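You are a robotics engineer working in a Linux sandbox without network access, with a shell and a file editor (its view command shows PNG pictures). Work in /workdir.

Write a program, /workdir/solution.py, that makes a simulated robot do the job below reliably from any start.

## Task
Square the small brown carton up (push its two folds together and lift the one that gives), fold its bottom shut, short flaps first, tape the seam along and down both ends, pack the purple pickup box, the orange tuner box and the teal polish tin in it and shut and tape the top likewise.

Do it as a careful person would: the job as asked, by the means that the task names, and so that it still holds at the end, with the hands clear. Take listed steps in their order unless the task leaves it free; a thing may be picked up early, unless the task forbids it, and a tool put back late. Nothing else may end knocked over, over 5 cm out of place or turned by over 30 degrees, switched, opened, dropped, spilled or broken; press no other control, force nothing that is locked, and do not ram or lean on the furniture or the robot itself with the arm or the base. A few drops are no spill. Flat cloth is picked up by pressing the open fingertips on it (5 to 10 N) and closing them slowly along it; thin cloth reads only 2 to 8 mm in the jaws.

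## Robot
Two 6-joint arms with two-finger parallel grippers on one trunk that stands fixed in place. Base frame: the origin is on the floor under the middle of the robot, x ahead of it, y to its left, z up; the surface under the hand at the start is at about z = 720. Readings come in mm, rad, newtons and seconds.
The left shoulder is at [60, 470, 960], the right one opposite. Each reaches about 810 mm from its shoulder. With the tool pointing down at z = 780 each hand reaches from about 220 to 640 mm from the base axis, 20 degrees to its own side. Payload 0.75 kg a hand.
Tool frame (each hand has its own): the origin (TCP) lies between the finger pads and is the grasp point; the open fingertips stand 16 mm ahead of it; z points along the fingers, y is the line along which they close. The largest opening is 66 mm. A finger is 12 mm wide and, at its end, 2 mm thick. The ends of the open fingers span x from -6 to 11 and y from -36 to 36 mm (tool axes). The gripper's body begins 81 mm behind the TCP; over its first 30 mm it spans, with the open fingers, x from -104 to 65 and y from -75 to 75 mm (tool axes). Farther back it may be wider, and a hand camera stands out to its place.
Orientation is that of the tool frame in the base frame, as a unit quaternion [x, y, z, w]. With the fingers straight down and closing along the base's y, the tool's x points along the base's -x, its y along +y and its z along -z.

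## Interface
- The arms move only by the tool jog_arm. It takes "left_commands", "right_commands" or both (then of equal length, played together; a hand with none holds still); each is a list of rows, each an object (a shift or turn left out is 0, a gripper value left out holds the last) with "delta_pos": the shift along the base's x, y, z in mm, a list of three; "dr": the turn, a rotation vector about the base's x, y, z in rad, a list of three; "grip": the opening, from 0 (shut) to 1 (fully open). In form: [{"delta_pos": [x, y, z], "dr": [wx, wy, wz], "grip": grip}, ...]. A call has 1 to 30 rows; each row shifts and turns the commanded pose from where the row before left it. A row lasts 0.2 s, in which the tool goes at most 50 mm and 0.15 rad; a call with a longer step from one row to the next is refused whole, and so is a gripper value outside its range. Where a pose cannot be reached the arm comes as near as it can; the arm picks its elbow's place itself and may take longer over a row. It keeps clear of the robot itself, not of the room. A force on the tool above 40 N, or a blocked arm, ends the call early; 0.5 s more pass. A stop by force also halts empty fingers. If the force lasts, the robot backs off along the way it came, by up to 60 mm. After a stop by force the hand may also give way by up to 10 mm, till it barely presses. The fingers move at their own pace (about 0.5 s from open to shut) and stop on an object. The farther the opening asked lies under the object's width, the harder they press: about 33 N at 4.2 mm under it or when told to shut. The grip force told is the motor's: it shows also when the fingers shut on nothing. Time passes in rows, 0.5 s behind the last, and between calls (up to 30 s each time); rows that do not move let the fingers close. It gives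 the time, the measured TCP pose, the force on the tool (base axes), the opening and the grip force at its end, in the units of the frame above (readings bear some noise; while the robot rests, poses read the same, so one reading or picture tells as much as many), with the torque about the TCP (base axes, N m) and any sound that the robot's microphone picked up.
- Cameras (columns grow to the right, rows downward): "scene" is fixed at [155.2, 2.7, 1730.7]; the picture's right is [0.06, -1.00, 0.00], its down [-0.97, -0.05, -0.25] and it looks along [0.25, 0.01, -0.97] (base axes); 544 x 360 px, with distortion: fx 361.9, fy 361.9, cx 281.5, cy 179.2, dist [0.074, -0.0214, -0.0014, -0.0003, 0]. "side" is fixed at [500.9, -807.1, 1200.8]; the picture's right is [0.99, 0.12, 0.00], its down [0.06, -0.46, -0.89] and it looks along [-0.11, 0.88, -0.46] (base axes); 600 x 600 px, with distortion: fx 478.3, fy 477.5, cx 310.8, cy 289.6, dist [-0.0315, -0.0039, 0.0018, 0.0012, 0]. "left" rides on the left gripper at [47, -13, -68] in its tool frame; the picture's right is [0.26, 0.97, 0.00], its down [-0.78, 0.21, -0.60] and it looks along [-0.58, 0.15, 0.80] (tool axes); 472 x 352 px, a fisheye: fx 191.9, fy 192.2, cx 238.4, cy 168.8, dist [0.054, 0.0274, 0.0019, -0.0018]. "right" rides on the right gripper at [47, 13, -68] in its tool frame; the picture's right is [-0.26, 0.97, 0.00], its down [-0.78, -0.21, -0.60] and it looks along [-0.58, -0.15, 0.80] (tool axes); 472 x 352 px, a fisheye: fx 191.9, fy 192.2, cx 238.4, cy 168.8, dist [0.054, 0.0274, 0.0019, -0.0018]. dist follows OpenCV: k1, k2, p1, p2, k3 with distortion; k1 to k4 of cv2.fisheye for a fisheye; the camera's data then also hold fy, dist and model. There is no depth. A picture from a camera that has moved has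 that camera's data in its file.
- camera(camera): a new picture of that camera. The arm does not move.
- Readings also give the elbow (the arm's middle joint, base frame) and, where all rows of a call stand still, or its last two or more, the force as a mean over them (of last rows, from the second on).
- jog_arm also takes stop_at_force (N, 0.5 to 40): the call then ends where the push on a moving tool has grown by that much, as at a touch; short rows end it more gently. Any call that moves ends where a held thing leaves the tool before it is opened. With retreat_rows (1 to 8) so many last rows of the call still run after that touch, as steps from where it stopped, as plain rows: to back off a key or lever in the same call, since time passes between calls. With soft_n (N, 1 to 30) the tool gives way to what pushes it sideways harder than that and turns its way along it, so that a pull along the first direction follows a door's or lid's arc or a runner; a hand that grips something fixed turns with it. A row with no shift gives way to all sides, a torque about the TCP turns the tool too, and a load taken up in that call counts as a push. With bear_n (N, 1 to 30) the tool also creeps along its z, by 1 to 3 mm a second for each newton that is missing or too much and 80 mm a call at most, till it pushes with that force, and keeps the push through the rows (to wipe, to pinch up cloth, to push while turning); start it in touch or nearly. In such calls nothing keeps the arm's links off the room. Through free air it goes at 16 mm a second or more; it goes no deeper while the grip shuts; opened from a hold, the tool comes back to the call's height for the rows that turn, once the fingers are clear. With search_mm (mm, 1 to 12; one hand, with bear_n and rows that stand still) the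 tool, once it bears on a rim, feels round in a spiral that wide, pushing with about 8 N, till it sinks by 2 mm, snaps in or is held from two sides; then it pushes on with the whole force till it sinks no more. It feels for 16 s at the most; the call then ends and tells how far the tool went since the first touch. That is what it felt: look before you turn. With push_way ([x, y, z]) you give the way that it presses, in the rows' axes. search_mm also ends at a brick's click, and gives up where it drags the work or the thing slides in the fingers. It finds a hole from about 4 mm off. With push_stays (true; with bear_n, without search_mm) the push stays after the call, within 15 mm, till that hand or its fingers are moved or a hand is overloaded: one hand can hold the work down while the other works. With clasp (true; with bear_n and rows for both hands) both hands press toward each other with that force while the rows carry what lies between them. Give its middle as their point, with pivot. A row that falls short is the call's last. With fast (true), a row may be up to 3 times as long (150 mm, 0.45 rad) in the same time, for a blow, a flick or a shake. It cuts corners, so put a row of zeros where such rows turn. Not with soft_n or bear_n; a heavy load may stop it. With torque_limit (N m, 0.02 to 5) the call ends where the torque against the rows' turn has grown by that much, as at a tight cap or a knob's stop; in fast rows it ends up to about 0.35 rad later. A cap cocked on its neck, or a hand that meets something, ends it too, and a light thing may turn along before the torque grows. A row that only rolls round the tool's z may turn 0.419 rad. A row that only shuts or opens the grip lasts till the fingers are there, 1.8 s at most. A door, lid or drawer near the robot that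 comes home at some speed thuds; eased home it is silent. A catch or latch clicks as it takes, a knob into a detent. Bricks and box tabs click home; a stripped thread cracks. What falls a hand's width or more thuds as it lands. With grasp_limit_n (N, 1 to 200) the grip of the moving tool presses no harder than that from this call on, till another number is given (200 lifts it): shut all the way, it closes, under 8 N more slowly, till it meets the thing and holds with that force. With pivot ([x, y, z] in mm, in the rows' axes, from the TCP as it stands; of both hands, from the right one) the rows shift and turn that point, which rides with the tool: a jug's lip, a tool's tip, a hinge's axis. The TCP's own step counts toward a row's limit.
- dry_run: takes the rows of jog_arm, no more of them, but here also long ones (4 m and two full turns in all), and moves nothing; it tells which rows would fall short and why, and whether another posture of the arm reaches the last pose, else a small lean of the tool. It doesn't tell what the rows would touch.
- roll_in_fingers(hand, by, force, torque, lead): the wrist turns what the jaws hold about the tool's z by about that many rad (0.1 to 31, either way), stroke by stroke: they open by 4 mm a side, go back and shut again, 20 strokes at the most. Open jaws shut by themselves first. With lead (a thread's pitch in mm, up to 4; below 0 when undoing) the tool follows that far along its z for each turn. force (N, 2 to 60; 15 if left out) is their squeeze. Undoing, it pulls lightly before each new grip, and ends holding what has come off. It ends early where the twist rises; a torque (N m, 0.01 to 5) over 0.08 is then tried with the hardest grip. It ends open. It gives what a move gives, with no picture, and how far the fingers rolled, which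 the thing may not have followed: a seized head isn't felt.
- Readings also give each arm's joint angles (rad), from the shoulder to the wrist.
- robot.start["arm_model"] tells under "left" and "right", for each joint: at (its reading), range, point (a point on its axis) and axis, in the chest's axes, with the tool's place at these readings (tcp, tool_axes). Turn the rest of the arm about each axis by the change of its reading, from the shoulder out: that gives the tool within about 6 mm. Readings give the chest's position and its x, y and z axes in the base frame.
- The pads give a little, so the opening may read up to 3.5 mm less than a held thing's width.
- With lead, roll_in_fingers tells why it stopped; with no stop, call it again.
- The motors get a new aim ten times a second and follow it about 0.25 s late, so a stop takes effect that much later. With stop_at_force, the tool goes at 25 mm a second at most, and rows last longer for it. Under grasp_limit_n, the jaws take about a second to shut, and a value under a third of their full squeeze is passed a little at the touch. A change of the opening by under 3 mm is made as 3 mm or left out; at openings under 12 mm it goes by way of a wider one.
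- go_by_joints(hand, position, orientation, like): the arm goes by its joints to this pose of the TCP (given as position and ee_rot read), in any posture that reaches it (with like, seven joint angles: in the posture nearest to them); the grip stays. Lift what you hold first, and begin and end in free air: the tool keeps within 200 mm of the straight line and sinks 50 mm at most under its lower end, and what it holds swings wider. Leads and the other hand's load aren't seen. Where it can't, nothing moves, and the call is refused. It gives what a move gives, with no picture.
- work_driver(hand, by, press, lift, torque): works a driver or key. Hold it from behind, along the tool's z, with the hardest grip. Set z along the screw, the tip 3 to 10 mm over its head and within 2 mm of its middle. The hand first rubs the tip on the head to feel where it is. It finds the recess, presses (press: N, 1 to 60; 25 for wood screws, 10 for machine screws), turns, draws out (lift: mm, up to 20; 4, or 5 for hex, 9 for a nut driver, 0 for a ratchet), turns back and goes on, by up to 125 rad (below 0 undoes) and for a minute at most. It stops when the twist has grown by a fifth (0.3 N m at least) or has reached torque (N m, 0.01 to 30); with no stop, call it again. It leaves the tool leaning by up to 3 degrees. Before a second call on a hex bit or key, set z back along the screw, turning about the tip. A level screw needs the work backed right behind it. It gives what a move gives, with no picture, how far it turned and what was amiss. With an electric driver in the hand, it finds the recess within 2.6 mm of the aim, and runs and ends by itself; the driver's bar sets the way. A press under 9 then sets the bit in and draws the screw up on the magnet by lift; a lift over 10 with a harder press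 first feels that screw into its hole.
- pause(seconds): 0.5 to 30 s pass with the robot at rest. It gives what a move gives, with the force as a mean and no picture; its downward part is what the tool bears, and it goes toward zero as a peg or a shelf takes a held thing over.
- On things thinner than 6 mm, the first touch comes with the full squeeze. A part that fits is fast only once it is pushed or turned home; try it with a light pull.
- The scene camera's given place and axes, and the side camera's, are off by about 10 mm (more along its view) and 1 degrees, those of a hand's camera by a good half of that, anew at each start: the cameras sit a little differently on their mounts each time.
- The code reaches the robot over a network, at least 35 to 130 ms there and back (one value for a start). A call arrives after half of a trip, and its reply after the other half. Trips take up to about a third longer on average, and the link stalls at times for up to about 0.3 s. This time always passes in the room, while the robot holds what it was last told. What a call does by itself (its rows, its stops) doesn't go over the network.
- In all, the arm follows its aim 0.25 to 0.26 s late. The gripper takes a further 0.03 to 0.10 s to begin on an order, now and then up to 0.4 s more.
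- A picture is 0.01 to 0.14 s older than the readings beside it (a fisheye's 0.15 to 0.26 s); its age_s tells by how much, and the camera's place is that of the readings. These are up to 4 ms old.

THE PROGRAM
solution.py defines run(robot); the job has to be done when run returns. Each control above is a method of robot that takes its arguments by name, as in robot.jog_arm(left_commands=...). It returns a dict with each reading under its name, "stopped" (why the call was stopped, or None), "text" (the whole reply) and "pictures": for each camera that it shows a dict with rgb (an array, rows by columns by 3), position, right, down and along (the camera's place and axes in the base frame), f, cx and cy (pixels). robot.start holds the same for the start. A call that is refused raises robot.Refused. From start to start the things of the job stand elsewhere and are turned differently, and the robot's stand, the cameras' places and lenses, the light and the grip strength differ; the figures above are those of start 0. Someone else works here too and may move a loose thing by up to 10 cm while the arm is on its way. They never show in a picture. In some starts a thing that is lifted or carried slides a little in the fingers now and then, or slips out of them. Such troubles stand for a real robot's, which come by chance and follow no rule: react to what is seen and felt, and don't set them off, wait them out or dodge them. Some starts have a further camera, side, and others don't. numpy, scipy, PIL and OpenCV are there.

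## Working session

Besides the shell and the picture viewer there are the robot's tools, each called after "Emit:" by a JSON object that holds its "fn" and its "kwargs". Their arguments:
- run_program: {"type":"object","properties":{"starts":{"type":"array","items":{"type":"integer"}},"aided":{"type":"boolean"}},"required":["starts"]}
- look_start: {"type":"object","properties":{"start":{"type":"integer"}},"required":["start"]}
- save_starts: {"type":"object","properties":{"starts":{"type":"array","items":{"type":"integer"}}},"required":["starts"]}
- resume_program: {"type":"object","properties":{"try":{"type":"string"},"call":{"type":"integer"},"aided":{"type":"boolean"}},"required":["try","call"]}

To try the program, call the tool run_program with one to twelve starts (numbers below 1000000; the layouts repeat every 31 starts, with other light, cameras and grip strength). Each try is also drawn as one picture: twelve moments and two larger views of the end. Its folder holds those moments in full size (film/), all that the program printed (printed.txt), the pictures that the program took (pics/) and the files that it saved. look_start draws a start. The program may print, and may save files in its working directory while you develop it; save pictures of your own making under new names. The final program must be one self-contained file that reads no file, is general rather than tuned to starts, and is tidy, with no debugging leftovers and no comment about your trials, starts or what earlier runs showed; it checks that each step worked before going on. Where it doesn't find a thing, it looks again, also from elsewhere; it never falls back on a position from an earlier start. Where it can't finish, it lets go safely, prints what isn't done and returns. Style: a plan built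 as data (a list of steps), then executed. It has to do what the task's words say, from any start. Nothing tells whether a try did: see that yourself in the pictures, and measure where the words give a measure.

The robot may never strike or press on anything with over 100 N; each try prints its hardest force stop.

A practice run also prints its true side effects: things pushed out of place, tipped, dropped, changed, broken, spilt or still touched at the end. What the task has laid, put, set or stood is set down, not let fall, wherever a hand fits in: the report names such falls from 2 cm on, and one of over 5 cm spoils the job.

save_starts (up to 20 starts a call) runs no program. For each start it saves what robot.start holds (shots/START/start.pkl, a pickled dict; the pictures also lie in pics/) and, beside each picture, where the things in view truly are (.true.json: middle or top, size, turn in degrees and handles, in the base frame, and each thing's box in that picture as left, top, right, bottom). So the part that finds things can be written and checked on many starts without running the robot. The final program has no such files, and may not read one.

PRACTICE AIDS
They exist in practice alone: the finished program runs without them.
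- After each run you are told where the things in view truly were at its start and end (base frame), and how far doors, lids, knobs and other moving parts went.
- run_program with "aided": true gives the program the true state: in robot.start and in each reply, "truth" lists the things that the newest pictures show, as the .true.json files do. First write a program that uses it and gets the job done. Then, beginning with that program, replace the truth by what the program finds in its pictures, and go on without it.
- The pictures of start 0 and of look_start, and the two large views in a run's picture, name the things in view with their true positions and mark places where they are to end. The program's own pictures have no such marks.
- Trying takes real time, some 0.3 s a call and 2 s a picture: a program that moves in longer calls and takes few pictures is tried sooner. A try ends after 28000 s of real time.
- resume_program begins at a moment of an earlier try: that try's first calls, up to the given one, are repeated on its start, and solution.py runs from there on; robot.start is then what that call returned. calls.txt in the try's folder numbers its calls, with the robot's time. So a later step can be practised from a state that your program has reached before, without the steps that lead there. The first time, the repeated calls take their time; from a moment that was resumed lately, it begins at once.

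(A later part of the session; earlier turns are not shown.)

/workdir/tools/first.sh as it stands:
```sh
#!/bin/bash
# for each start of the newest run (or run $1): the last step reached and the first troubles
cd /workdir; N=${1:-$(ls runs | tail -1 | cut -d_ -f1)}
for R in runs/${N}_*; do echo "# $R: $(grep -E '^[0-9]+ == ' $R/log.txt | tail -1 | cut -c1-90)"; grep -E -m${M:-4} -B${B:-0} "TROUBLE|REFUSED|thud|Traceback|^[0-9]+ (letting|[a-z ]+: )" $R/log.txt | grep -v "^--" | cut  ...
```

Emit:
{"fn": "run_program", "kwargs": {"starts": [32,36,38,40,48,53], "aided": true}}

```text
start 32: the program ran to its end; ended at 573 s after 313 calls; force stops 1, the hardest at 61 N; side effects: none; picture: runs/078_start32/film.png
truly, at the start (base frame, mm): purple pickup box middle [311.0, 111.0, 749.0], turned -176.0 degrees; small brown carton inside top [408.0, -92.0, 794.0], turned -93.0 degrees; orange tuner box middle [309.0, 206.0, 751.0], turned 177.0 degrees; teal polish tin middle [307.0, 301.0, 754.0], turned -179.0 degrees; order board middle [309.0, 206.0, 724.0], turned -179.0 degrees; small brown carton left bottom flap middle [372.0, -55.0, 728.0], turned to 0.0 degrees (shut 90.0, open 0.0); small brown carton left wall middle [454.0, -60.0, 728.0], turned to 2.0 degrees (shut 90.0, open 0.0); small brown carton front bottom flap middle [366.0, -90.0, 722.0], turned to -0.0 degrees (shut 90.0, open 0.0); small brown carton back bottom flap middle [359.0, -230.0, 731.0], turned to 0.0 degrees (shut 90.0, open 0.0); small brown carton right bottom flap middle [361.0, -265.0, 724.0], turned to -0.0 degrees (shut 90.0, open 0.0); small brown carton back wall middle [445.0, -234.0, 731.0], turned to 178.0 degrees (shut 90.0, open 0.0); small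 brown carton left top flap middle [537.0, -64.0, 728.0], turned to 0.0 degrees (shut 90.0, open 0.0); small brown carton right wall middle [443.0, -270.0, 724.0], turned to 2.0 degrees (shut 90.0, open 0.0); small brown carton front top flap middle [539.0, -99.0, 722.0], turned to -0.0 degrees (shut 90.0, open 0.0); small brown carton back top flap middle [531.0, -239.0, 731.0], turned to 0.0 degrees (shut 90.0, open 0.0); small brown carton right top flap middle [525.0, -274.0, 724.0], turned to -0.0 degrees (shut 90.0, open 0.0)
truly, at the end (base frame, mm): small brown carton middle [433.0, -101.0, 841.0], turned 132.0 degrees; purple pickup box middle [311.0, 111.0, 749.0], turned -176.0 degrees; orange tuner box middle [309.0, 206.0, 751.0], turned 177.0 degrees; teal polish tin middle [307.0, 301.0, 754.0], turned -179.0 degrees; red tape gun middle [446.0, -492.0, 749.0], turned 8.0 degrees; small brown carton back bottom flap middle [342.0, -174.0, 915.0], turned to 50.5 degrees (shut 90.0, open 0.0); small brown carton left bottom flap middle [426.0, -199.0, 889.0], turned to 88.6 degrees (shut 90.0, open 0.0); small brown carton back wall middle [322.0, -192.0, 841.0], turned to 92.8 degrees (shut 90.0, open 0.0); small brown carton left wall middle [448.0, -227.0, 841.0], turned to 87.2 degrees (shut 90.0, open 0.0)
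truly, parts that move: small brown carton left bottom flap turns from 90 (shut) to 0 (open) degrees: 0 at the start, -4.3 to 124.4 on the way, 88.6 at the end; small brown carton left wall turns from 90 (shut) to 0 (open) degrees: 2 at the start, 2 to 135 on the way, 87.2 at the end; small brown carton front bottom flap turns from 90 (shut) to 0 (open) degrees: -0 at the start, -0 to 90.3 on the way, 50.7 at the end; small brown carton back bottom flap turns from 90 (shut) to 0 (open) degrees: 0 at the start, -2 to 90.3 on the way, 50.5 at the end; small brown carton right bottom flap turns from 90 (shut) to 0 (open) degrees: -0 at the start, -5 to 121.7 on the way, 88.6 at the end; small brown carton back wall turns from 90 (shut) to 0 (open) degrees: 178 at the start, 45 to 178 on the way, 92.8 at the end; small brown carton left top flap turns from 90 (shut) to 0 (open) degrees: 0 at the start, 0 to 0 on the way, -0 at the end; small brown carton right wall turns from 90 (shut) to 0 (open) degrees: 2 at the start, 2 to 135 on the way, 87.2 at the end

start 36: the program ran to its end; ended at 810 s after 440 calls; force stops 1, the hardest at 47 N; side effects: none; picture: runs/078_start36/film.png
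truly, at the start (base frame, mm): small brown carton middle [304.0, -135.0, 722.0], turned -76.0 degrees; purple pickup box middle [299.0, 251.0, 749.0], turned 19.0 degrees; small brown carton inside top [261.0, -145.0, 793.0], turned -76.0 degrees; orange tuner box middle [326.0, 160.0, 751.0], turned 12.0 degrees; teal polish tin middle [353.0, 69.0, 754.0], turned 16.0 degrees; order board middle [326.0, 160.0, 724.0], turned 16.0 degrees; small brown carton left top flap middle [376.0, -81.0, 728.0], turned to 0.0 degrees (shut 90.0, open 0.0); small brown carton back top flap middle [421.0, -250.0, 731.0], turned to 0.0 degrees (shut 90.0, open 0.0); small brown carton back wall middle [337.0, -271.0, 731.0], turned to 178.0 degrees (shut 90.0, open 0.0); small brown carton left wall middle [296.0, -101.0, 728.0], turned to 2.0 degrees (shut 90.0, open 0.0); small brown carton right top flap middle [425.0, -285.0, 724.0], turned to -0.0 degrees (shut 90.0, open 0.0); small brown carton front top flap middle [388.0, -115.0, 722.0], turned to 0.0 degrees (shut 90.0, open 0.0); small brown carton right wall middle [345.0, -305.0, 724.0], turned to 2.0 degrees (shut 90.0, open 0.0); small brown carton back bottom flap middle [253.0, -291.0, 731.0], turned to 0.0 degrees (shut 90.0, open 0.0); small brown carton right bottom flap middle [265.0, -324.0, 724.0], turned to -0.0 degrees (shut 90.0, open 0.0); small brown carton front bottom flap middle [220.0, -155.0, 722.0], turned to 0.0 degrees (shut 90.0, open 0.0)
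truly, at the end (base frame, mm): small brown carton middle [440.0, -106.0, 841.0], turned 131.0 degrees; purple pickup box middle [299.0, 251.0, 749.0], turned 19.0 degrees; small brown carton inside top [386.0, -153.0, 886.0], turned 131.0 degrees; orange tuner box middle [326.0, 160.0, 751.0], turned 12.0 degrees; teal polish tin middle [353.0, 69.0, 754.0], turned 16.0 degrees; red tape gun middle [391.0, -462.0, 749.0], turned -19.0 degrees; small brown carton left bottom flap middle [432.0, -204.0, 888.0], turned to 90.0 degrees (shut 90.0, open 0.0); small brown carton back bottom flap middle [355.0, -172.0, 892.0], turned to 90.3 degrees (shut 90.0, open 0.0); small brown carton back wall middle [328.0, -196.0, 841.0], turned to 92.7 degrees (shut 90.0, open 0.0); small brown carton left wall middle [454.0, -232.0, 841.0], turned to 87.3 degrees (shut 90.0, open 0.0)
truly, parts that move: small brown carton left top flap turns from 90 (shut) to 0 (open) degrees: 0 at the start, 0 to 0.4 on the way, 0.3 at the end; small brown carton back top flap turns from 90 (shut) to 0 (open) degrees: 0 at the start, -2.2 to 2.1 on the way, 0.5 at the end; small brown carton back wall turns from 90 (shut) to 0 (open) degrees: 178 at the start, 45 to 178 on the way, 92.7 at the end; small brown carton left wall turns from 90 (shut) to 0 (open) degrees: 2 at the start, 2 to 135 on the way, 87.3 at the end; small brown carton right top flap turns from 90 (shut) to 0 (open) degrees: -0 at the start, -0 to -0 on the way, -0 at the end; small brown carton front top flap turns from 90 (shut) to 0 (open) degrees: 0 at the start, -1.7 to 6.8 on the way, 0.3 at the end; small brown carton right wall turns from 90 (shut) to 0 (open) degrees: 2 at the start, 2 to 135 on the way, 87.3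 at the end; small brown carton back bottom flap turns from 90 (shut) to 0 (open) degrees: 0 at the start, -0.9 to 90.3 on the way, 90.3 at the end

start 38: the program ran to its end; ended at 754 s after 413 calls; force stops 0; side effects: none; picture: runs/078_start38/film.png
truly, at the start (base frame, mm): small brown carton middle [420.0, -43.0, 722.0], turned -68.0 degrees; purple pickup box middle [468.0, 285.0, 749.0], turned 61.0 degrees; small brown carton inside top [378.0, -60.0, 793.0], turned -68.0 degrees; orange tuner box middle [549.0, 235.0, 751.0], turned 54.0 degrees; teal polish tin middle [629.0, 185.0, 754.0], turned 58.0 degrees; small brown carton left bottom flap middle [330.0, -41.0, 728.0], turned to 0.0 degrees (shut 90.0, open 0.0); small brown carton front bottom flap middle [340.0, -75.0, 722.0], turned to 0.0 degrees (shut 90.0, open 0.0); order board middle [549.0, 235.0, 724.0], turned 58.0 degrees; small brown carton left wall middle [406.0, -10.0, 728.0], turned to 2.0 degrees (shut 90.0, open 0.0); small brown carton back bottom flap middle [392.0, -205.0, 731.0], turned to 0.0 degrees (shut 90.0, open 0.0); small brown carton back wall middle [472.0, -173.0, 731.0], turned to 178.0 degrees (shut 90.0, open 0.0); small brown carton right bottom flap middle [409.0, -236.0, 724.0], turned to -0.0 degrees (shut 90.0, open 0.0); small brown carton left top flap middle [483.0, 21.0, 728.0], turned to 0.0 degrees (shut 90.0, open 0.0); small brown carton front top flap middle [500.0, -10.0, 722.0], turned to 0.0 degrees (shut 90.0, open 0.0); small brown carton right wall middle [485.0, -205.0, 724.0], turned to 2.0 degrees (shut 90.0, open 0.0); small brown carton back top flap middle [552.0, -140.0, 731.0], turned to 0.0 degrees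 (shut 90.0, open 0.0)
truly, at the end (base frame, mm): small brown carton middle [443.0, -109.0, 841.0], turned 129.0 degrees; purple pickup box middle [468.0, 285.0, 749.0], turned 61.0 degrees; small brown carton inside top [388.0, -154.0, 886.0], turned 129.0 degrees; orange tuner box middle [549.0, 235.0, 751.0], turned 54.0 degrees; teal polish tin middle [629.0, 185.0, 754.0], turned 58.0 degrees; small brown carton left wall middle [454.0, -235.0, 841.0], turned to 87.3 degrees (shut 90.0, open 0.0); small brown carton left bottom flap middle [432.0, -206.0, 888.0], turned to 90.0 degrees (shut 90.0, open 0.0); red tape gun middle [403.0, -398.0, 749.0], turned -10.0 degrees; small brown carton left top flap middle [454.0, -235.0, 759.0], turned to 0.0 degrees (shut 90.0, open 0.0); small brown carton front bottom flap middle [416.0, -131.0, 892.0], turned to 90.3 degrees (shut 90.0, open 0.0); small brown carton back bottom flap middle [356.0, -172.0, 892.0], turned to 90.3 degrees (shut 90.0, open 0.0); small brown carton back wall middle [328.0, -195.0, 841.0], turned to 92.7 degrees (shut 90.0, open 0.0); carton leaflet middle [746.0, -167.0, 853.0], turned -79.0 degrees; small brown carton right bottom flap middle [340.0, -98.0, 888.0], turned to 90.0 degrees (shut 90.0, open 0.0); small brown carton back top flap middle [329.0, -195.0, 755.0], turned to 0.1 degrees (shut 90.0, open 0.0); small brown carton front top flap middle [443.0, -109.0, 755.0], turned to 0.6 degrees (shut 90.0, open 0.0)
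truly, parts that move: small brown carton left bottom flap turns from 90 (shut) to 0 (open) degrees: 0 at the start, -3.5 to 124.4 on the way, 90 at the end; small brown carton front bottom flap turns from 90 (shut) to 0 (open) degrees: 0 at the start, 0 to 90.4 on the way, 90.3 at the end; small brown carton left wall turns from 90 (shut) to 0 (open) degrees: 2 at the start, 2 to 135 on the way, 87.3 at the end; small brown carton back bottom flap turns from 90 (shut) to 0 (open) degrees: 0 at the start, -2.9 to 90.3 on the way, 90.3 at the end; small brown carton back wall turns from 90 (shut) to 0 (open) degrees: 178 at the start, 45 to 178 on the way, 92.7 at the end; small brown carton right bottom flap turns from 90 (shut) to 0 (open) degrees: -0 at the start, -5 to 121.3 on the way, 90 at the end; small brown carton left top flap turns from 90 (shut) to 0 (open) degrees: 0 at the start, 0 to 0 on the way, 0 at the end; small brown carton front top flap turns from 90 (shut) to 0 (open) degrees: 0 at the start, -2 to 2.2 on the way, 0.6 at the end

start 40: the program ran to its end; ended at 1336 s after 757 calls; force stops 0; side effects: none; picture: runs/078_start40/film.png
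truly, at the start (base frame, mm): small brown carton middle [366.0, -120.0, 722.0], turned -85.0 degrees; purple pickup box middle [492.0, 91.0, 749.0], turned -171.0 degrees; small brown carton inside top [321.0, -124.0, 793.0], turned -85.0 degrees; orange tuner box middle [482.0, 185.0, 751.0], turned -178.0 degrees; teal polish tin middle [473.0, 280.0, 754.0], turned -174.0 degrees; small brown carton back wall middle [377.0, -260.0, 731.0], turned to 178.0 degrees (shut 90.0, open 0.0); small brown carton back bottom flap middle [291.0, -267.0, 731.0], turned to 0.0 degrees (shut 90.0, open 0.0); small brown carton back top flap middle [463.0, -253.0, 731.0], turned to 0.0 degrees (shut 90.0, open 0.0); small brown carton left wall middle [363.0, -85.0, 728.0], turned to 2.0 degrees (shut 90.0, open 0.0); small brown carton front bottom flap middle [280.0, -127.0, 722.0], turned to 0.0 degrees (shut 90.0, open 0.0); small brown carton front top flap middle [452.0, -113.0, 722.0], turned to 0.0 degrees (shut 90.0, open 0.0); small brown carton left bottom flap middle [281.0, -92.0, 728.0], turned to 0.0 degrees (shut 90.0, open 0.0); small brown carton left top flap middle [445.0, -78.0, 728.0], turned to 0.0 degrees (shut 90.0, open 0.0); order board middle [482.0, 185.0, 724.0], turned -174.0 degrees; red tape gun middle [359.0, -492.0, 749.0], turned -5.0 degrees; carton leaflet middle [693.0, -260.0, 853.0], turned -103.0 degrees
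truly, at the end (base frame, mm): small brown carton middle [348.0, -240.0, 772.0], turned 124.0 degrees; purple pickup box middle [452.0, -243.0, 747.0], turned -146.0 degrees; small brown carton inside top [408.0, -199.0, 728.0], turned 124.0 degrees; orange tuner box middle [380.0, -134.0, 750.0], turned -144.0 degrees; teal polish tin middle [473.0, 280.0, 754.0], turned -174.0 degrees; red tape gun middle [364.0, -469.0, 749.0], turned 15.0 degrees; small brown carton front top flap middle [348.0, -240.0, 859.0], turned to 0.1 degrees (shut 90.0, open 0.0); small brown carton left top flap middle [466.0, -285.0, 855.0], turned to -0.0 degrees (shut 90.0, open 0.0); small brown carton left wall middle [466.0, -285.0, 772.0], turned to 87.3 degrees (shut 90.0, open 0.0)
truly, parts that move: small brown carton back wall turns from 90 (shut) to 0 (open) degrees: 178 at the start, 45 to 178 on the way, 92.7 at the end; small brown carton back bottom flap turns from 90 (shut) to 0 (open) degrees: 0 at the start, -1.3 to 90.3 on the way, 90.2 at the end; small brown carton back top flap turns from 90 (shut) to 0 (open) degrees: 0 at the start, -3.2 to 4 on the way, -1.4 at the end; small brown carton left wall turns from 90 (shut) to 0 (open) degrees: 2 at the start, 2 to 135 on the way, 87.3 at the end; small brown carton front bottom flap turns from 90 (shut) to 0 (open) degrees: 0 at the start, 0 to 90.3 on the way, 90.2 at the end; small brown carton front top flap turns from 90 (shut) to 0 (open) degrees: 0 at the start, -2.1 to 2.4 on the way, 0.1 at the end; small brown carton left bottom flap turns from 90 (shut) to 0 (open) degrees: 0 at the start, -4.8 to 123.9 on the way, 89.9 at the end; small brown carton left top flap turns from 90 (shut) to 0 (open) degrees: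 0 at the start, 0 to 0 on the way, -0 at the end

start 48: the program ran to its end; ended at 754 s after 393 calls; force stops 0; side effects: none; picture: runs/078_start48/film.png
truly, at the start (base frame, mm): small brown carton middle [397.0, -205.0, 722.0], turned 129.0 degrees; purple pickup box middle [298.0, 126.0, 749.0], turned 118.0 degrees; small brown carton inside top [432.0, -177.0, 793.0], turned 129.0 degrees; orange tuner box middle [385.0, 166.0, 751.0], turned 111.0 degrees; teal polish tin middle [471.0, 205.0, 754.0], turned 115.0 degrees; order board middle [385.0, 166.0, 724.0], turned 115.0 degrees; small brown carton left wall middle [419.0, -232.0, 728.0], turned to 2.0 degrees (shut 90.0, open 0.0); small brown carton left top flap middle [356.0, -284.0, 728.0], turned to 0.0 degrees (shut 90.0, open 0.0); small brown carton right bottom flap middle [350.0, -17.0, 724.0], turned to -0.0 degrees (shut 90.0, open 0.0); small brown carton back bottom flap middle [375.0, -42.0, 731.0], turned to 0.0 degrees (shut 90.0, open 0.0); small brown carton left bottom flap middle [483.0, -180.0, 728.0], turned to 0.0 degrees (shut 90.0, open 0.0); small brown carton front top flap middle [330.0, -260.0, 722.0], turned to 0.0 degrees (shut 90.0, open 0.0); small brown carton front bottom flap middle [464.0, -150.0, 722.0], turned to 0.0 degrees (shut 90.0, open 0.0); red tape gun middle [375.0, -549.0, 749.0], turned 20.0 degrees; small brown carton right wall middle [286.0, -69.0, 724.0], turned to 2.0 degrees (shut 90.0, open 0.0); small brown carton back wall middle [308.0, -97.0, 731.0], turned to 178.0 degrees (shut 90.0, open 0.0)
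truly, at the end (base frame, mm): small brown carton middle [431.0, -104.0, 841.0], turned 131.0 degrees; purple pickup box middle [298.0, 127.0, 749.0], turned 117.0 degrees; small brown carton inside top [377.0, -151.0, 886.0], turned 131.0 degrees; orange tuner box middle [384.0, 166.0, 751.0], turned 110.0 degrees; teal polish tin middle [471.0, 206.0, 754.0], turned 114.0 degrees; red tape gun middle [375.0, -549.0, 749.0], turned 20.0 degrees; small brown carton back bottom flap middle [339.0, -175.0, 915.0], turned to 50.2 degrees (shut 90.0, open 0.0); small brown carton left bottom flap middle [423.0, -201.0, 889.0], turned to 88.6 degrees (shut 90.0, open 0.0); small brown carton back wall middle [319.0, -193.0, 841.0], turned to 92.8 degrees (shut 90.0, open 0.0); small brown carton left wall middle [445.0, -229.0, 841.0], turned to 87.2 degrees (shut 90.0, open 0.0)
truly, parts that move: small brown carton left wall turns from 90 (shut) to 0 (open) degrees: 2 at the start, 2 to 135 on the way, 87.2 at the end; small brown carton left top flap turns from 90 (shut) to 0 (open) degrees: 0 at the start, -1.7 to 0.5 on the way, -1.2 at the end; small brown carton right bottom flap turns from 90 (shut) to 0 (open) degrees: -0 at the start, -5 to 122.3 on the way, 88.6 at the end; small brown carton back bottom flap turns from 90 (shut) to 0 (open) degrees: 0 at the start, -1 to 90.3 on the way, 50.2 at the end; small brown carton left bottom flap turns from 90 (shut) to 0 (open) degrees: 0 at the start, -4.7 to 124.3 on the way, 88.6 at the end; small brown carton front top flap turns from 90 (shut) to 0 (open) degrees: 0 at the start, -1.3 to 4.3 on the way, 0.6 at the end; small brown carton front bottom flap turns from 90 (shut) to 0 (open) degrees: 0 at the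 start, -0.7 to 90.3 on the way, 50.4 at the end; small brown carton right wall turns from 90 (shut) to 0 (open) degrees: 2 at the start, 2 to 135 on the way, 87.2 at the end

start 53: the program ran to its end; ended at 744 s after 406 calls; force stops 1, the hardest at 52 N; side effects: none; picture: runs/078_start53/film.png
truly, at the start (base frame, mm): purple pickup box middle [604.0, 149.0, 749.0], turned -140.0 degrees; small brown carton inside top [425.0, -98.0, 793.0], turned -115.0 degrees; orange tuner box middle [547.0, 225.0, 751.0], turned -147.0 degrees; teal polish tin middle [489.0, 301.0, 754.0], turned -143.0 degrees; order board middle [547.0, 225.0, 724.0], turned -143.0 degrees; small brown carton back bottom flap middle [329.0, -208.0, 731.0], turned to 0.0 degrees (shut 90.0, open 0.0); small brown carton left bottom flap middle [406.0, -51.0, 728.0], turned to 0.0 degrees (shut 90.0, open 0.0); small brown carton right bottom flap middle [318.0, -242.0, 724.0], turned to -0.0 degrees (shut 90.0, open 0.0); small brown carton front bottom flap middle [387.0, -81.0, 722.0], turned to 0.0 degrees (shut 90.0, open 0.0); small brown carton back wall middle [407.0, -244.0, 731.0], turned to 178.0 degrees (shut 90.0, open 0.0); small brown carton right wall middle [392.0, -276.0, 724.0], turned to 2.0 degrees (shut 90.0, open 0.0); small brown carton left wall middle [480.0, -85.0, 728.0], turned to 2.0 degrees (shut 90.0, open 0.0); small brown carton back top flap middle [486.0, -280.0, 731.0], turned to 0.0 degrees (shut 90.0, open 0.0); small brown carton right top flap middle [467.0, -311.0, 724.0], turned to -0.0 degrees (shut 90.0, open 0.0); small brown carton front top flap middle [544.0, -153.0, 722.0], turned to 0.0 degrees (shut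 90.0, open 0.0); small brown carton left top flap middle [555.0, -120.0, 728.0], turned to 0.0 degrees (shut 90.0, open 0.0)
truly, at the end (base frame, mm): small brown carton middle [434.0, -102.0, 841.0], turned 131.0 degrees; purple pickup box middle [604.0, 149.0, 749.0], turned -140.0 degrees; small brown carton inside top [380.0, -149.0, 886.0], turned 131.0 degrees; orange tuner box middle [547.0, 225.0, 751.0], turned -147.0 degrees; teal polish tin middle [489.0, 301.0, 754.0], turned -143.0 degrees; small brown carton left wall middle [448.0, -227.0, 841.0], turned to 87.3 degrees (shut 90.0, open 0.0); small brown carton left bottom flap middle [426.0, -199.0, 888.0], turned to 90.0 degrees (shut 90.0, open 0.0); red tape gun middle [467.0, -458.0, 749.0], turned 12.0 degrees; small brown carton left top flap middle [448.0, -227.0, 759.0], turned to 0.0 degrees (shut 90.0, open 0.0); small brown carton front bottom flap middle [407.0, -125.0, 892.0], turned to 90.3 degrees (shut 90.0, open 0.0); small brown carton back bottom flap middle [349.0, -168.0, 892.0], turned to 90.3 degrees (shut 90.0, open 0.0); small brown carton back wall middle [322.0, -191.0, 841.0], turned to 92.7 degrees (shut 90.0, open 0.0); small brown carton right bottom flap middle [330.0, -94.0, 888.0], turned to 90.0 degrees (shut 90.0, open 0.0); small brown carton front top flap middle [434.0, -102.0, 755.0], turned to 0.9 degrees (shut 90.0, open 0.0); small brown carton back top flap middle [322.0, -192.0, 755.0], turned to -0.2 degrees (shut 90.0, open 0.0); carton leaflet middle [836.0, -193.0, 853.0], turned -88.0 degrees
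truly, parts that move: small brown carton back bottom flap turns from 90 (shut) to 0 (open) degrees: 0 at the start, -1.1 to 90.3 on the way, 90.3 at the end; small brown carton left bottom flap turns from 90 (shut) to 0 (open) degrees: 0 at the start, -3.8 to 124.2 on the way, 90 at the end; small brown carton right bottom flap turns from 90 (shut) to 0 (open) degrees: -0 at the start, -4.9 to 121.9 on the way, 90 at the end; small brown carton front bottom flap turns from 90 (shut) to 0 (open) degrees: 0 at the start, -0.1 to 90.4 on the way, 90.3 at the end; small brown carton back wall turns from 90 (shut) to 0 (open) degrees: 178 at the start, 45 to 178 on the way, 92.7 at the end; small brown carton right wall turns from 90 (shut) to 0 (open) degrees: 2 at the start, 2 to 135 on the way, 87.3 at the end; small brown carton left wall turns from 90 (shut) to 0 (open) degrees: 2 at the start, 2 to 135 on the way, 87.3 at the end; small brown carton back top flap turns from 90 (shut) to 0 (open) degrees: 0 at the start, -3 to 1.7 on the way, -0.2 at the end
```

```bash
cd /workdir; tools/first.sh
```

```text
# runs/078_start32: 252 == 5 tape the bottom t481
278 tape the bottom: stopped in row 8 (right hand): the force on the tool passed its limit at 61 N (the readings are from after the stop); the commanded pose is now the measured one
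278 TROUBLE [('tape', 1937), ('take_gun', 1816), ('settle', 372), ('move', 358)] 
299 tape the bottom: the gun has moved
299 TROUBLE [('tape', 1937), ('take_gun', 1814), ('check', 1273)] 
# runs/078_start36: 260 == 5 tape the bottom t507
386 tape the bottom: the tape does not hold the seam and both ends
386 TROUBLE [('tape', 1944)] 
395 letting go: a pose was out of reach
397 letting go: a pose was out of reach
# runs/078_start38: 248 == 5 tape the bottom t488
273 tape the bottom: the gun has moved
273 TROUBLE [('tape', 1937), ('take_gun', 1814), ('check', 1273)] 
395 tape the bottom: the tape does not hold the seam and both ends
395 TROUBLE [('tape', 1944)] 
# runs/078_start40: 716 == 9 pack the tin t1294
370 tape the bottom: the tape does not hold the seam and both ends
370 TROUBLE [('tape', 1944)] 
589 pack the purple box: the purple box has moved
589 TROUBLE [('pack', 2155), ('pick', 2069), ('check', 1273)] [(586, 'purple pickup box')]
# runs/078_start48: 333 == 5 tape the bottom t668
358 tape the bottom: the gun has moved
358 TROUBLE [('tape', 1937), ('take_gun', 1814), ('check', 1273)] 
379 tape the bottom: the gun has moved
379 TROUBLE [('tape', 1937), ('take_gun', 1814), ('check', 1273)] 
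# runs/078_start53: 240 == 5 tape the bottom t474
266 tape the bottom: stopped in row 8 (right hand): the force on the tool passed its limit at 52 N (the readings are from after the stop); the commanded pose is now the measured one
266 TROUBLE [('tape', 1937), ('take_gun', 1816), ('settle', 372), ('move', 358)] 
388 tape the bottom: the tape does not hold the seam and both ends
388 TROUBLE [('tape', 1944)] 
```

```bash
cd /workdir; for s in 32 36 38 40 48 53; do echo "# $s"; grep -E "gauge|look gun|stripe" runs/078_start$s/log.txt | cut -c1-130 | head -12; done
```

```text
# 32
48  gauge [3.1 0.8 0] c[0 0 0] b[1 0 0] p[0 0 0] o[0 -1 0] t[-1 -1 0] g[-2 9 -3]
271  look gun m0.36 n262 err [-1 13 -4]
277  look gun m0.31 n327 err [-1 12 -4]
293  look gun m0.34 n264 err [-1 14 -5]
299  look gun m0.28 n335 err [-1 14 -4]
# 36
48  gauge [1.7 5.7 0] c[0 0 0] b[-2 -2 0] p[-2 0 0] o[-2 0 0] t[-3 -1 0] g[-2 -1 0]
279  look gun m0.66 n200 err [-2 -2 0]
285  look gun m0.64 n301 err [-2 -2 0]
316  look gun m0.80 n0 roller err [-6 12 0] [0 1 2]
345  look gun m0.72 n0 roller err [-5 5 1] [2 1 1]
377  look gun m0.68 n198 err [-2 -2 1]
380  stripe scene [34 33 36 40 45 49 51 56 60 60 2 -1]
383  stripe left [99 98 92 46 6 3 0 2 2 1 2 2]
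386  stripe right [0 0 0 0 0 0 0 0 0 0 1 0]
403  stripe scene [34 35 37 39 46 48 53 56 60 58 2 -1]
406  stripe left [101 99 97 59 5 1 1 0 0 0 1 1]
409  stripe right [0 0 0 0 0 0 0 1 1 0 0 0]
# 38
48  gauge [-0.2 3.1 0] c[0 0 0] b[1 -2 0] p[1 0 1] o[0 -1 1] t[1 -2 0] g[-1 10 -4]
267  look gun m0.22 n276 err [3 9 -5]
273  look gun m0.21 n381 err [1 8 -4]
288  look gun m0.34 n272 err [-1 1 -2]
294  look gun m0.61 n377 err [-2 -3 0]
325  look gun m0.63 n0 roller err [-3 1 0] [2 0 0]
354  look gun m0.64 n0 roller err [-4 -15 18] [0 -3 -4]
386  look gun m0.33 n277 err [0 4 -9]
389  stripe scene [88 83 78 79 79 80 78 77 75 59 -1 0]
392  stripe left [19 18 16 16 12 12 12 14 12 9 7 4]
395  stripe right [80 80 79 80 80 80 80 81 80 82 82 83]
# 40
48  gauge [-0.1 -0.5 0] c[0 0 -1] b[4 0 -1] p[3 -1 -1] o[5 -1 -1] t[-9 -25 0] g[-5 3 -1]
264  look gun m0.66 n140 err [-5 3 0]
270  look gun m0.59 n199 err [-5 3 -1]
301  look gun m0.84 n0 roller err [-1 3 -1] [1 1 0]
330  look gun m0.90 n0 roller err [-2 -9 -8] [1 1 -3]
361  look gun m0.73 n136 err [-5 1 0]
364  stripe scene [78 73 77 70 64 60 53 47 40 35 1 -1]
367  stripe left [96 94 90 87 36 3 1 2 3 1 1 1]
370  stripe right [72 70 71 70 71 72 72 72 74 73 74 73]
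383  stripe scene [74 72 75 68 64 59 53 46 40 33 1 -1]
386  stripe left [95 97 94 90 50 8 2 3 2 2 2 1]
389  stripe right [72 74 73 73 73 74 74 74 76 76 75 76]
# 48
48  gauge [9.6 3.3 0] c[0 0 -1] b[2 -1 -1] p[1 0 -1] o[1 -2 -1] t[0 -2 0] g[-8 6 -9]
352  look gun m0.56 n129 err [-7 4 -6]
358  look gun m0.29 n212 err [-7 4 -6]
373  look gun m0.57 n129 err [-7 5 -7]
379  look gun m0.29 n211 err [-7 4 -7]
# 53
48  gauge [5.7 3.8 0] c[0 0 0] b[1 -1 0] p[1 -1 0] o[1 -3 0] t[3 -1 0] g[-8 6 -8]
259  look gun m0.47 n232 err [-8 6 -9]
265  look gun m0.45 n293 err [-8 6 -9]
281  look gun m0.60 n232 err [-6 2 0]
287  look gun m0.64 n301 err [-6 2 0]
316  look gun m0.76 n0 roller err [-4 14 -2] [1 1 3]
345  look gun m0.72 n0 roller err [3 11 0] [0 0 2]
379  look gun m0.62 n234 err [-6 1 0]
382  stripe scene [80 76 71 70 70 69 68 68 67 1 1 -1]
385  stripe left [104 95 104 100 102 104 102 98 100 107 105 100]
388  stripe right [0 1 0 1 1 0 0 0 0 1 -1 0]
```

```bash
cd /workdir; cat src/e_sight.py | sed -n '1,125p'
```

```text
# ---------------------------------------------------------------------------------------------------------------------
# Looking: pictures, finding things in them, and the calibration of cameras and joints
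# ---------------------------------------------------------------------------------------------------------------------
def mounted(view, zero_error, mount_error):
    """Where a hand's camera truly was, given the errors of the joints' zeros and of its mount."""
    told, true = view.hand.pose(view.told), view.hand.pose(view.told + zero_error)
    camera = view.given.moved(np.r_[told.R @ mount_error[:3], told.R @ mount_error[3:]])
    return camera.moved(np.r_[true.p - told.p, turn_between(told.R, true.R)], told.p)


def view_of(picture, name, hands, error):
    view = View(picture)
    view.name, view.hand = name, next((hand for hand in hands if hand.name == name), None)
    if view.hand:
        view.told = view.hand.joints - view.hand.zero_error
        view.camera = mounted(view, view.hand.zero_error, view.hand.mount_error)
    else:
        view.camera = view.given.moved(error)
    for hand in hands:
        elbow, wrist, tcp, forearm, _, tool = hand.links(hand.joints)
        parts = gripper_parts(hand.gap, hand.side)
        for part in parts[:3] if hand is view.hand else parts:
            view.leave_out(tcp + part @ tool.T, 7 if hand is view.hand else 2)
        if hand is not view.hand:
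            cube = CORNERS @ forearm.T * 36
            for a, b in ((hand.shoulder, elbow), (elbow, wrist), (wrist, tcp - tool[:, 2] * 150)):
                view.leave_out(np.concatenate([a + cube, b + cube]), 2)
    return view


def refine(things, views, spread=(12, 12, 4), blurs=(4, 3, 2, 1.5, 1, 0.8, 0.7), start=None, others=()):
    """The things moved onto their edges in the views, and how well they match there. Others may hide them."""
    count = len(spread) * len(things)
    screens = [box.corners()[BOX_FACES] for other in others for box in other.boxes()]

    def moved(values):
        return [thing.moved(by) for thing, by in zip(things, values[:count].reshape(len(things), -1))]

    def model(values):
        shown, result = moved(values), []
        for view, by in zip(views, values[count:].reshape(-1, 6)):
            outline = outline_of(shown, view.camera.place)
            result.append((view, view.camera.moved(by), Outline(outline.edges, np.concatenate([outline.faces, *screens]))))
        return result

    wobbles = [vec(2, 2, 2, 0.4, 0.4, 0.4) * bool(view.hand and len(views) > 1) for view in views]
    spreads = np.concatenate([np.tile(spread, len(things)), *wobbles])
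    result = fit(model, np.zeros(len(spreads)), spreads, blurs, None if start is None else np.r_[start, np.zeros(6 * len(views))])
    return moved(result.values), result


def sweep(thing, views, radius, yaws, count=4):
    """The few places near a thing's own that lay its outline best on edges in views from afar, with their scores."""
    dx, dy = np.meshgrid(*[np.arange(-radius, radius + 1, 3.0)] * 2)
    scores = np.zeros((len(yaws), *dx.shape))
    for view in views:
        slopes = [cv2.Sobel(view.marks, -1, *order, scale=0.2) for order in ((1, 0), (0, 1))]
        layers = []
        for angle in np.arange(0, 180, 22.5):
            size = norm(slopes[0] * cosd(angle) + slopes[1] * sind(angle)).astype(np.float32)
            size = size ** 2 / (size ** 2 + 0.07 ** 2)
            layers.append((cv2.GaussianBlur(size, (0, 0), 0.8) - cv2.GaussianBlur(size, (0, 0), 5)) * view.usable)
        for score, yaw in zip(scores, yaws):
            outline = thing.moved([0, 0, yaw]).outline(view.camera.place)
            which, share, pixels, normals = outline.pieces(view, view.camera, 9, everywhere=True)
            points = outline.points(which, share)
            steps = [(view.camera.pixel(points + way * 40) - view.camera.pixel(points - way * 40)) / 80 for way in (X, Y)]
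            for pixel, normal, a, b in zip(pixels, normals, *steps):
                layer = layers[round(azimuth(normal) / 22.5) % 8]
                score += sample(layer, pixel + dx[..., None] * a + dy[..., None] * b)
    found = []
    for _ in range(count):
        k, row, column = np.unravel_index(scores.argmax(), scores.shape)
        found.append((scores[k, row, column], thing.moved([dx[row, column], dy[row, column], yaws[k]])))
        scores[max(k - 2, 0):k + 3, max(row - 3, 0):row + 4, max(column - 3, 0):column + 4] = -np.inf
    return found


def tinted(gun, views):
    """The held gun moved till its silhouette covers the strong colours in the views, and how much of it does."""
    def moved(by):
        return gun.moved([*by[:3], 0, *by[3:]])

    def cover(by):
        sums, bodies = np.zeros(2), moved(by).bodies()
        for view, tint in zip(views, tints):
            mask = np.zeros(tint.shape[:2], np.uint8)
            for body in bodies:
                hull = cv2.convexHull(np.round(view.camera.pixel(body) * 16).astype(np.int32))
                cv2.fillConvexPoly(mask, hull, 255, cv2.LINE_AA, 4)
            sums += mask.ravel().astype(np.float32) @ tint.reshape(-1, 2) / 255
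        return sums

    def cost(by):
        vivid, area = cover(by)
        return 8 * norm(by / vec(8, 4, 4, 8, 2)) ** 2 + area - 2 * vivid

    tints = []
    for view in views:
        strength = view.redness + view.yellowness
        vivid = above(strength, np.percentile(strength[view.usable > 0], 80) + 0.25, 0.3)
        tints.append(np.dstack([vivid * view.usable, view.usable]).astype(np.float32))
    _, by = minimise(cost, (0, 12), (0, 8), (0, 8), (0, 5, -5, 10, -10, 15), (0, 3))
    vivid, area = cover(by)
    return moved(by), vivid / (area + 200)


def slot_depth(carton, view):
    """How much darker the flat carton is where the slots between its upper flaps should be."""
    along, out = np.meshgrid(np.arange(-14, 15, 2.0), np.r_[-112:-58:4, 60:114:4])
    points = carton.at(-1, 1) + along[..., None] * carton.axes[:, 0] + out[..., None] * carton.axes[:, 2]
    pixels = view.camera.pixel(points)
    tones = sample(view.tone, pixels)[(sample(view.usable, pixels) > 0.99).all(1)]
    return np.median(tones) - tones.mean(0).min() if len(tones) else 0.0


def spot(thing, view, around, radius):
    """Find a thing that lies on the table by its colours and then its edges, or None."""
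    top = TABLE + 8 if isinstance(thing, Carton) else thing.middle[2] + thing.size[2] / 2
    plain = len(thing.paint()) == 1
    yaws = [0] if isinstance(thing, Tin) else range(0, 180 if plain else 360, 4 if plain else 6)
    peaks = locate(view, thing.paint(), top, around, radius, yaws, 4.0 if plain and len(yaws) > 1 else 2.5)
    score, yaw, place = max(peaks)
```

```bash
cd /workdir; sed -n '126,150p' src/e_sight.py; cat src/c_vision.py | sed -n '1,257p' | grep -v '^$' | sed -n '1,215p'
```

```text
    if isinstance(thing, Carton):
        guesses = [max(thing.placed(place, yaw), thing.placed(place, yaw + 180), key=lambda c: slot_depth(c, view))]
    else:
        rival = max((peak for peak in peaks if abs(wrap(peak[1] - yaw)) > 90), default=(0,))
        guesses = [thing.placed(place, yaw)] + ([thing.placed(rival[2], rival[1])] if rival[0] > 0.7 * score else [])
    (found,), result = max((refine([guess], [view]) for guess in guesses), key=lambda found: found[1].score)
    return found if score > 0.3 and result.match > 0.3 else None


def find_leaflet(view):
    """A leaning wall that stands for the leaflet, set on the edge of its white face that is nearest to the robot."""
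    white = cv2.morphologyEx((view.colours()['white'] * view.usable > 0.7).astype(np.uint8), cv2.MORPH_CLOSE, np.ones((5, 5)))
    _, labels, stats, _ = cv2.connectedComponentsWithStats(white)
    points = view.camera.on_level(np.argwhere(labels > 0)[:, ::-1], TABLE)
    inside = (points[:, 0] > 480) & (points[:, 0] < 1100) & (np.abs(points[:, 1]) < 650)
    parts = labels[labels > 0]
    if inside.sum() < 300:
        return []
    hull = cv2.convexHull(points[inside & (parts == np.bincount(parts[inside]).argmax()), :2].astype(np.float32))[:, 0]
    hull = cv2.approxPolyDP(hull, 8, True)[:, 0]
    a, b = max(zip(hull, np.roll(hull, -1, 0)), key=lambda side: side[0][1] - side[1][1])
    axes = turn(Z, azimuth(a - b) - 90) @ turn(Y, 20)
    return [Box(at_height((a + b) / 2, TABLE) + axes @ vec(50, 0, 140), axes, vec(100, max(norm(a - b), 420) + 30, 300))]


# ---------------------------------------------------------------------------------------------------------------------
# Vision: cameras, and the fit of outline models to the edges in their pictures
# ---------------------------------------------------------------------------------------------------------------------
@dataclass
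class Camera:
    place: np.ndarray
    axes: np.ndarray
    focal: np.ndarray
    centre: np.ndarray
    dist: np.ndarray
    fisheye: bool
    @classmethod
    def of(cls, picture):
        u, _, vt = np.linalg.svd(np.column_stack([picture['right'], picture['down'], picture['along']]))
        return cls(vec(*picture['position']), u @ vt, vec(picture['f'], picture.get('fy', picture['f'])),
                   vec(picture['cx'], picture['cy']), vec(*picture.get('dist', [0] * 5)),
                   picture.get('model') == 'fisheye')
    def moved(self, by, about=None):
        """The camera shifted by the first three values and turned by the last three, about itself or a point."""
        about, turned = self.place if about is None else about, rotation(by[3:6])
        return replace(self, place=about + by[:3] + turned @ (self.place - about), axes=turned @ self.axes)
    def pixel(self, points):
        q, k = (points - self.place) @ self.axes, self.dist
        if self.fisheye:
            r = norm(q[..., :2]) + 1e-9
            t = np.arctan2(r, q[..., 2])
            d = q[..., :2] * (t * np.polyval([*k[3::-1], 1], np.minimum(t * t, 3)) / r)[..., None]
        else:
            d = q[..., :2] / np.maximum(q[..., 2:], 1e-3)
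            x, y = d[..., 0], d[..., 1]
            r2 = np.minimum(x * x + y * y, 2)
            skew = np.stack([2 * k[2] * x * y + k[3] * (r2 + 2 * x * x), k[2] * (r2 + 2 * y * y) + 2 * k[3] * x * y], -1)
            d = d * np.polyval([k[4], k[1], k[0], 1], r2)[..., None] + skew
        return d * self.focal + self.centre
    def ray(self, pixels):
        want = (np.asarray(pixels, float) - self.centre) / self.focal
        d = want.copy()
        for _ in range(25):
            r = norm(d)[..., None] + 1e-9
            q = np.concatenate([d * np.sin(r) / r, np.cos(r)] if self.fisheye else [d, np.ones_like(r)], -1)
            way = unit(q) @ self.axes.T
            d = d + 0.6 * (want - (self.pixel(self.place + way * 100) - self.centre) / self.focal)
        return way
    def on_level(self, pixels, z):
        way = self.ray(pixels)
        return self.place + way * ((z - self.place[2]) / way[..., 2])[..., None]
def sample(image, pixels):
    """The image's values at pixel positions of any shape; zero outside it."""
    flat = np.clip(pixels, -1e4, 1e4).astype(np.float32).reshape(-1, 2)
    padded = np.resize(flat, (-(-len(flat) // 1024), 1024, 2))
    values = cv2.remap(image, padded, None, cv2.INTER_LINEAR).reshape(-1, *image.shape[2:])
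    return values[:len(flat)].reshape(pixels.shape[:-1] + image.shape[2:])
def above(value, level, softness):
    return np.clip((value - level) / softness + 0.5, 0, 1)
class View:
    """A picture with its camera, and which of its pixels are not taken up by the robot."""
    def __init__(self, picture):
        self.given = self.camera = Camera.of(picture)
        self.rgb, self.hand, self.told = picture['rgb'], None, None
        red, green, blue = np.log(cv2.GaussianBlur(self.rgb.astype(np.float32), (0, 0), 0.7) + 6).transpose(2, 0, 1)
        self.tone, self.redness, self.yellowness = (red + green + blue) / 3, red - green, green - blue
        self.marks = np.dstack([self.tone, 2.0 * self.yellowness - 2.4 * self.redness, 0.5 * (red - blue)])
        self.usable = np.zeros(self.tone.shape, np.float32)
        self.usable[3:-3, 3:-3] = 1
        if self.camera.fisheye:
            rows, columns = np.indices(self.tone.shape)
            self.usable *= np.hypot(columns - self.camera.centre[0], rows - self.camera.centre[1]) < 226
    def leave_out(self, points, margin=3):
        """Ignore the pixels covered by the convex body with these corners."""
        pairs = (points[:, None] + points[None]).reshape(-1, 3) / 2
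        ahead = pairs[unit(pairs - self.camera.place) @ self.camera.axes[:, 2] > 0.15]
        if len(ahead):
            hull = cv2.convexHull(np.round(self.camera.pixel(ahead)).astype(np.int32))
            cv2.fillPoly(self.usable, [hull], 0)
            cv2.polylines(self.usable, [hull], True, 0, 2 * margin + 1)
    def colours(self):
        """How much each pixel is of each named colour, from 0 to 1, judged against the table's own colour."""
        x, y = np.meshgrid(np.arange(220, 590, 8.0), np.arange(-600, 380, 8.0))
        pixels = self.camera.pixel(np.dstack([x, y, np.full_like(x, TABLE)]))
        planes = np.dstack([self.tone, self.redness, self.yellowness])
        seen = sample(planes, pixels)[sample(self.usable, pixels) > 0.99]
        tone, redness, yellowness = np.median(seen if len(seen) > 50 else planes[self.usable > 0], axis=0)
        r, y = (self.redness - redness) / (redness + yellowness), (self.yellowness - yellowness) / (redness + yellowness)
        hue = np.degrees(np.arctan2(self.yellowness, self.redness) - np.arctan2(yellowness, redness))
        maps = {'card': above(hue, 3.8, 4) * above(r + y, -0.45, 0.2) * above(-hue, -25, 5),
                'purple': above(-y, 0.65, 0.3) * above(r, -0.45, 0.2),
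                'orange': above(r + y, 0.55, 0.4) * above(y, 0.2, 0.2),
                'red': above(r, 0.55, 0.3) * above(-y, -0.3, 0.3),
                'white': above(-r - y, 0.35, 0.2) * above(self.tone - tone, 0.4, 0.2),
                'grey': above(-r - y, 0.25, 0.3)}
        return {**maps, 'any': np.max(list(maps.values()), axis=0)}
    def edge_strength(self, pixels, normals, offsets):
        """How much like an edge the picture is, from 0 to 1, at the offsets across each piece of outline."""
        along = normals[..., ::-1] * (1, -1)
        grid = pixels[:, None] + normals[:, None] * offsets[:, None]
        change = sum(sample(self.marks, grid + (along * a + normals * 0.8)[:, None])
                     - sample(self.marks, grid + (along * a - normals * 0.8)[:, None]) for a in (-3, -1, 1, 3)) / 4
        size = norm(change)
        crest = (size >= np.roll(size, 1, 1)) & (size >= np.roll(size, -1, 1))
        crest[:, 0] = crest[:, -1] = False
        return crest * size ** 2 / (size ** 2 + 0.07 ** 2) * (sample(self.usable, grid) > 0.99)
@dataclass
class Outline:
    """Straight edges that may show in a picture, and the parallelograms that may hide them."""
    edges: np.ndarray
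    faces: np.ndarray
    def __add__(self, other):
        return Outline(np.concatenate([self.edges, other.edges]), np.concatenate([self.faces, other.faces]))
    @classmethod
    def of_box(cls, box):
        corners = box.corners()
        return cls(corners[BOX_EDGES], corners[BOX_FACES])
    @classmethod
    def of_rounded(cls, box, eye):
        """A box with rounded edges, which shows only its silhouette; the other edges shrink to nothing."""
        outline, local = cls.of_box(box), (eye - box.middle) @ box.axes
        for k, (i, j) in enumerate(BOX_EDGES):
            facing = (local * CORNERS[i] > box.size / 2)[CORNERS[i] == CORNERS[j]]
            if facing.sum() != 1:
                outline.edges[k, 1] = outline.edges[k, 0]
        return outline
    @classmethod
    def of_faces(cls, faces):
        faces = np.array(faces)
        return cls(np.stack([faces, np.roll(faces, -1, 1)], 2).reshape(-1, 2, 3), faces)
    @classmethod
    def of_drum(cls, middle, axes, radius, length, eye):
        """A cylinder along the third of the axes, as seen from the eye."""
        local = (eye - middle) @ axes
        graze = np.degrees(np.arccos(min(1, radius / (norm(local[:2]) + 1e-9))))
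        angles = azimuth(local) + np.r_[np.arange(0, 360, 22.5), graze, -graze]
        ring = np.column_stack([cosd(angles), sind(angles)]) @ axes[:, :2].T * radius
        low, high = middle + ring - axes[:, 2] * length / 2, middle + ring + axes[:, 2] * length / 2
        i, j = np.arange(16), np.arange(1, 17) % 16
        edges = [np.stack(pair, 1) for pair in ((low[i], low[j]), (high[i], high[j]), (low[16:], high[16:]))]
        caps = [rim[k:16:4] for rim in (low, high) for k in range(4)]
        return cls(np.concatenate(edges), np.concatenate([np.stack([low[i], low[j], high[j], high[i]], 1), caps]))
    def points(self, which, share):
        return self.edges[which, 0] + (self.edges[which, 1] - self.edges[which, 0]) * share[:, None]
    def hides(self, eye, points):
        origin, a, b = self.faces[:, 0], self.faces[:, 1] - self.faces[:, 0], self.faces[:, 3] - self.faces[:, 0]
        normal, way = np.cross(a, b), points - eye
        reach = ((origin - eye) * normal).sum(1) / (way @ normal.T + 1e-9)
        hit = eye + way[:, None] * reach[..., None] - origin
        area = (normal ** 2).sum(1)
        u, v = (hit * np.cross(b, normal)).sum(2) / area, (hit * np.cross(normal, a)).sum(2) / area
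        ahead = (reach > 0) & ((1 - reach) * norm(way)[:, None] > 4)
        return (ahead & (u > 0) & (u < 1) & (v > 0) & (v < 1)).any(1)
    def pieces(self, view, camera, step=7, everywhere=False):
        """The pieces of the edges that show: their edge, their place along it, their pixel and their normal."""
        ends = camera.pixel(self.edges)
        counts = np.clip(np.round(norm(ends[:, 1] - ends[:, 0]) / step), 1, 40).astype(int)
        which = np.repeat(np.arange(len(counts)), counts)
        share = np.concatenate([(np.arange(n) + 0.5) / n for n in counts])
        points = self.points(which, share)
        pixels = camera.pixel(points)
        along = camera.pixel(self.points(which, share + 0.01)) - pixels
        shown = ((sample(view.usable, pixels) > 0.99) | everywhere) & ~self.hides(camera.place, points)
        shown &= norm(along) * 100 / counts[which] > 1.5
        return which[shown], share[shown], pixels[shown], unit(along[shown, ::-1] * (1, -1))
@dataclass
class Fit:
    values: np.ndarray
    match: float
    count: int
    doubt: np.ndarray
    score: float
def fit(model, guess, spread, blurs=(4, 3, 2, 1.5, 1, 0.8, 0.7), start=None):
    """Move the model's values, known to within the spread, till its outlines lie on edges.
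    The model gives a list of (view, camera, outline) for any values. The blurs, in pixels, narrow round by round."""
    guess, spread = np.array(guess, float), np.array(spread, float)
    values, free = np.array(guess if start is None else start, float), np.flatnonzero(spread)
    for blur in blurs:
        nudged = [model(values + np.eye(len(values))[i] * spread[i] * 0.01) for i in free]
        offsets = np.linspace(-1, 1, 4 * int(2.5 * blur + 1) + 1) * int(2.5 * blur + 1)
        normal, pull, found = np.eye(len(free)), (guess - values)[free] / spread[free], [np.zeros(0)]
        for k, (view, camera, outline) in enumerate(model(values)):
            which, share, pixels, normals = outline.pieces(view, camera)
            if not len(which):
                continue
            likely = view.edge_strength(pixels, normals, offsets) * np.exp(-0.5 * (offsets / blur) ** 2)
            total = likely.sum(1)
            miss = likely @ offsets / (total + 1e-9)
            slope = np.array([((m[k][1].pixel(m[k][2].points(which, share)) - pixels) * normals).sum(1) * 100
                              for m in nudged]).T
            weight = total / (total + 0.25) / (blur ** 2 + 0.5)
            normal, pull = normal + slope.T @ (slope * weight[:, None]), pull + slope.T @ (weight * miss)
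            found.append(np.minimum(total, 1))
        values[free] += np.linalg.solve(normal, pull) * spread[free]
    found, doubt = np.concatenate(found), np.zeros(len(values))
    doubt[free] = np.sqrt(np.diag(np.linalg.inv(normal))) * spread[free]
    score = np.log((found + 0.15) / 0.4).sum() - 0.5 * (((values - guess)[free] / spread[free]) ** 2).sum()
    return Fit(values, found.sum() / max(len(found), 1), len(found), doubt, score)
def slab(a, b, length, width):
    """The distance from a rectangle in a thing's top, below zero inside it."""
    return lambda u, v: np.maximum(np.abs(u - a) - length / 2, np.abs(v - b) - width / 2)
def disc(a, b, radius):
    return lambda u, v: np.hypot(u - a, v - b) - radius
def locate(view, paint, z, around, radius, yaws, cell=3.0):
    """For each yaw: how well and where, at the height z, the patches of colour stand out from what is round them."""
    reach = np.arange(-70, 71) * cell
    u, v = np.meshgrid(reach, reach)
    half = int(max(np.hypot(u, v)[shape(u, v) < 15].max() for _, shape in paint) / cell) + 1
    u, v = np.meshgrid(*[np.arange(-half, half + 1) * cell] * 2)
    x, y = np.meshgrid(*[np.arange(-int(radius / cell) - half, int(radius / cell) + half + 1) * cell] * 2)
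    pixels = view.camera.pixel(at_height(around, z) + x[..., None] * X + y[..., None] * Y)
    colours, usable = view.colours(), sample(view.usable, pixels)
    maps = {name: (sample(colours[name].astype(np.float32), pixels) - 0.15) * usable for name, _ in paint}
    peaks = []
    for yaw in yaws:
        score = 0
        for name, shape in paint:
            d = shape(u * cosd(yaw) + v * sind(yaw), v * cosd(yaw) - u * sind(yaw))
            inside, ring = d < 0, (d > 2) & (d < 15)
            kernel = (inside / inside.sum() - ring / ring.sum()) / len(paint)
```

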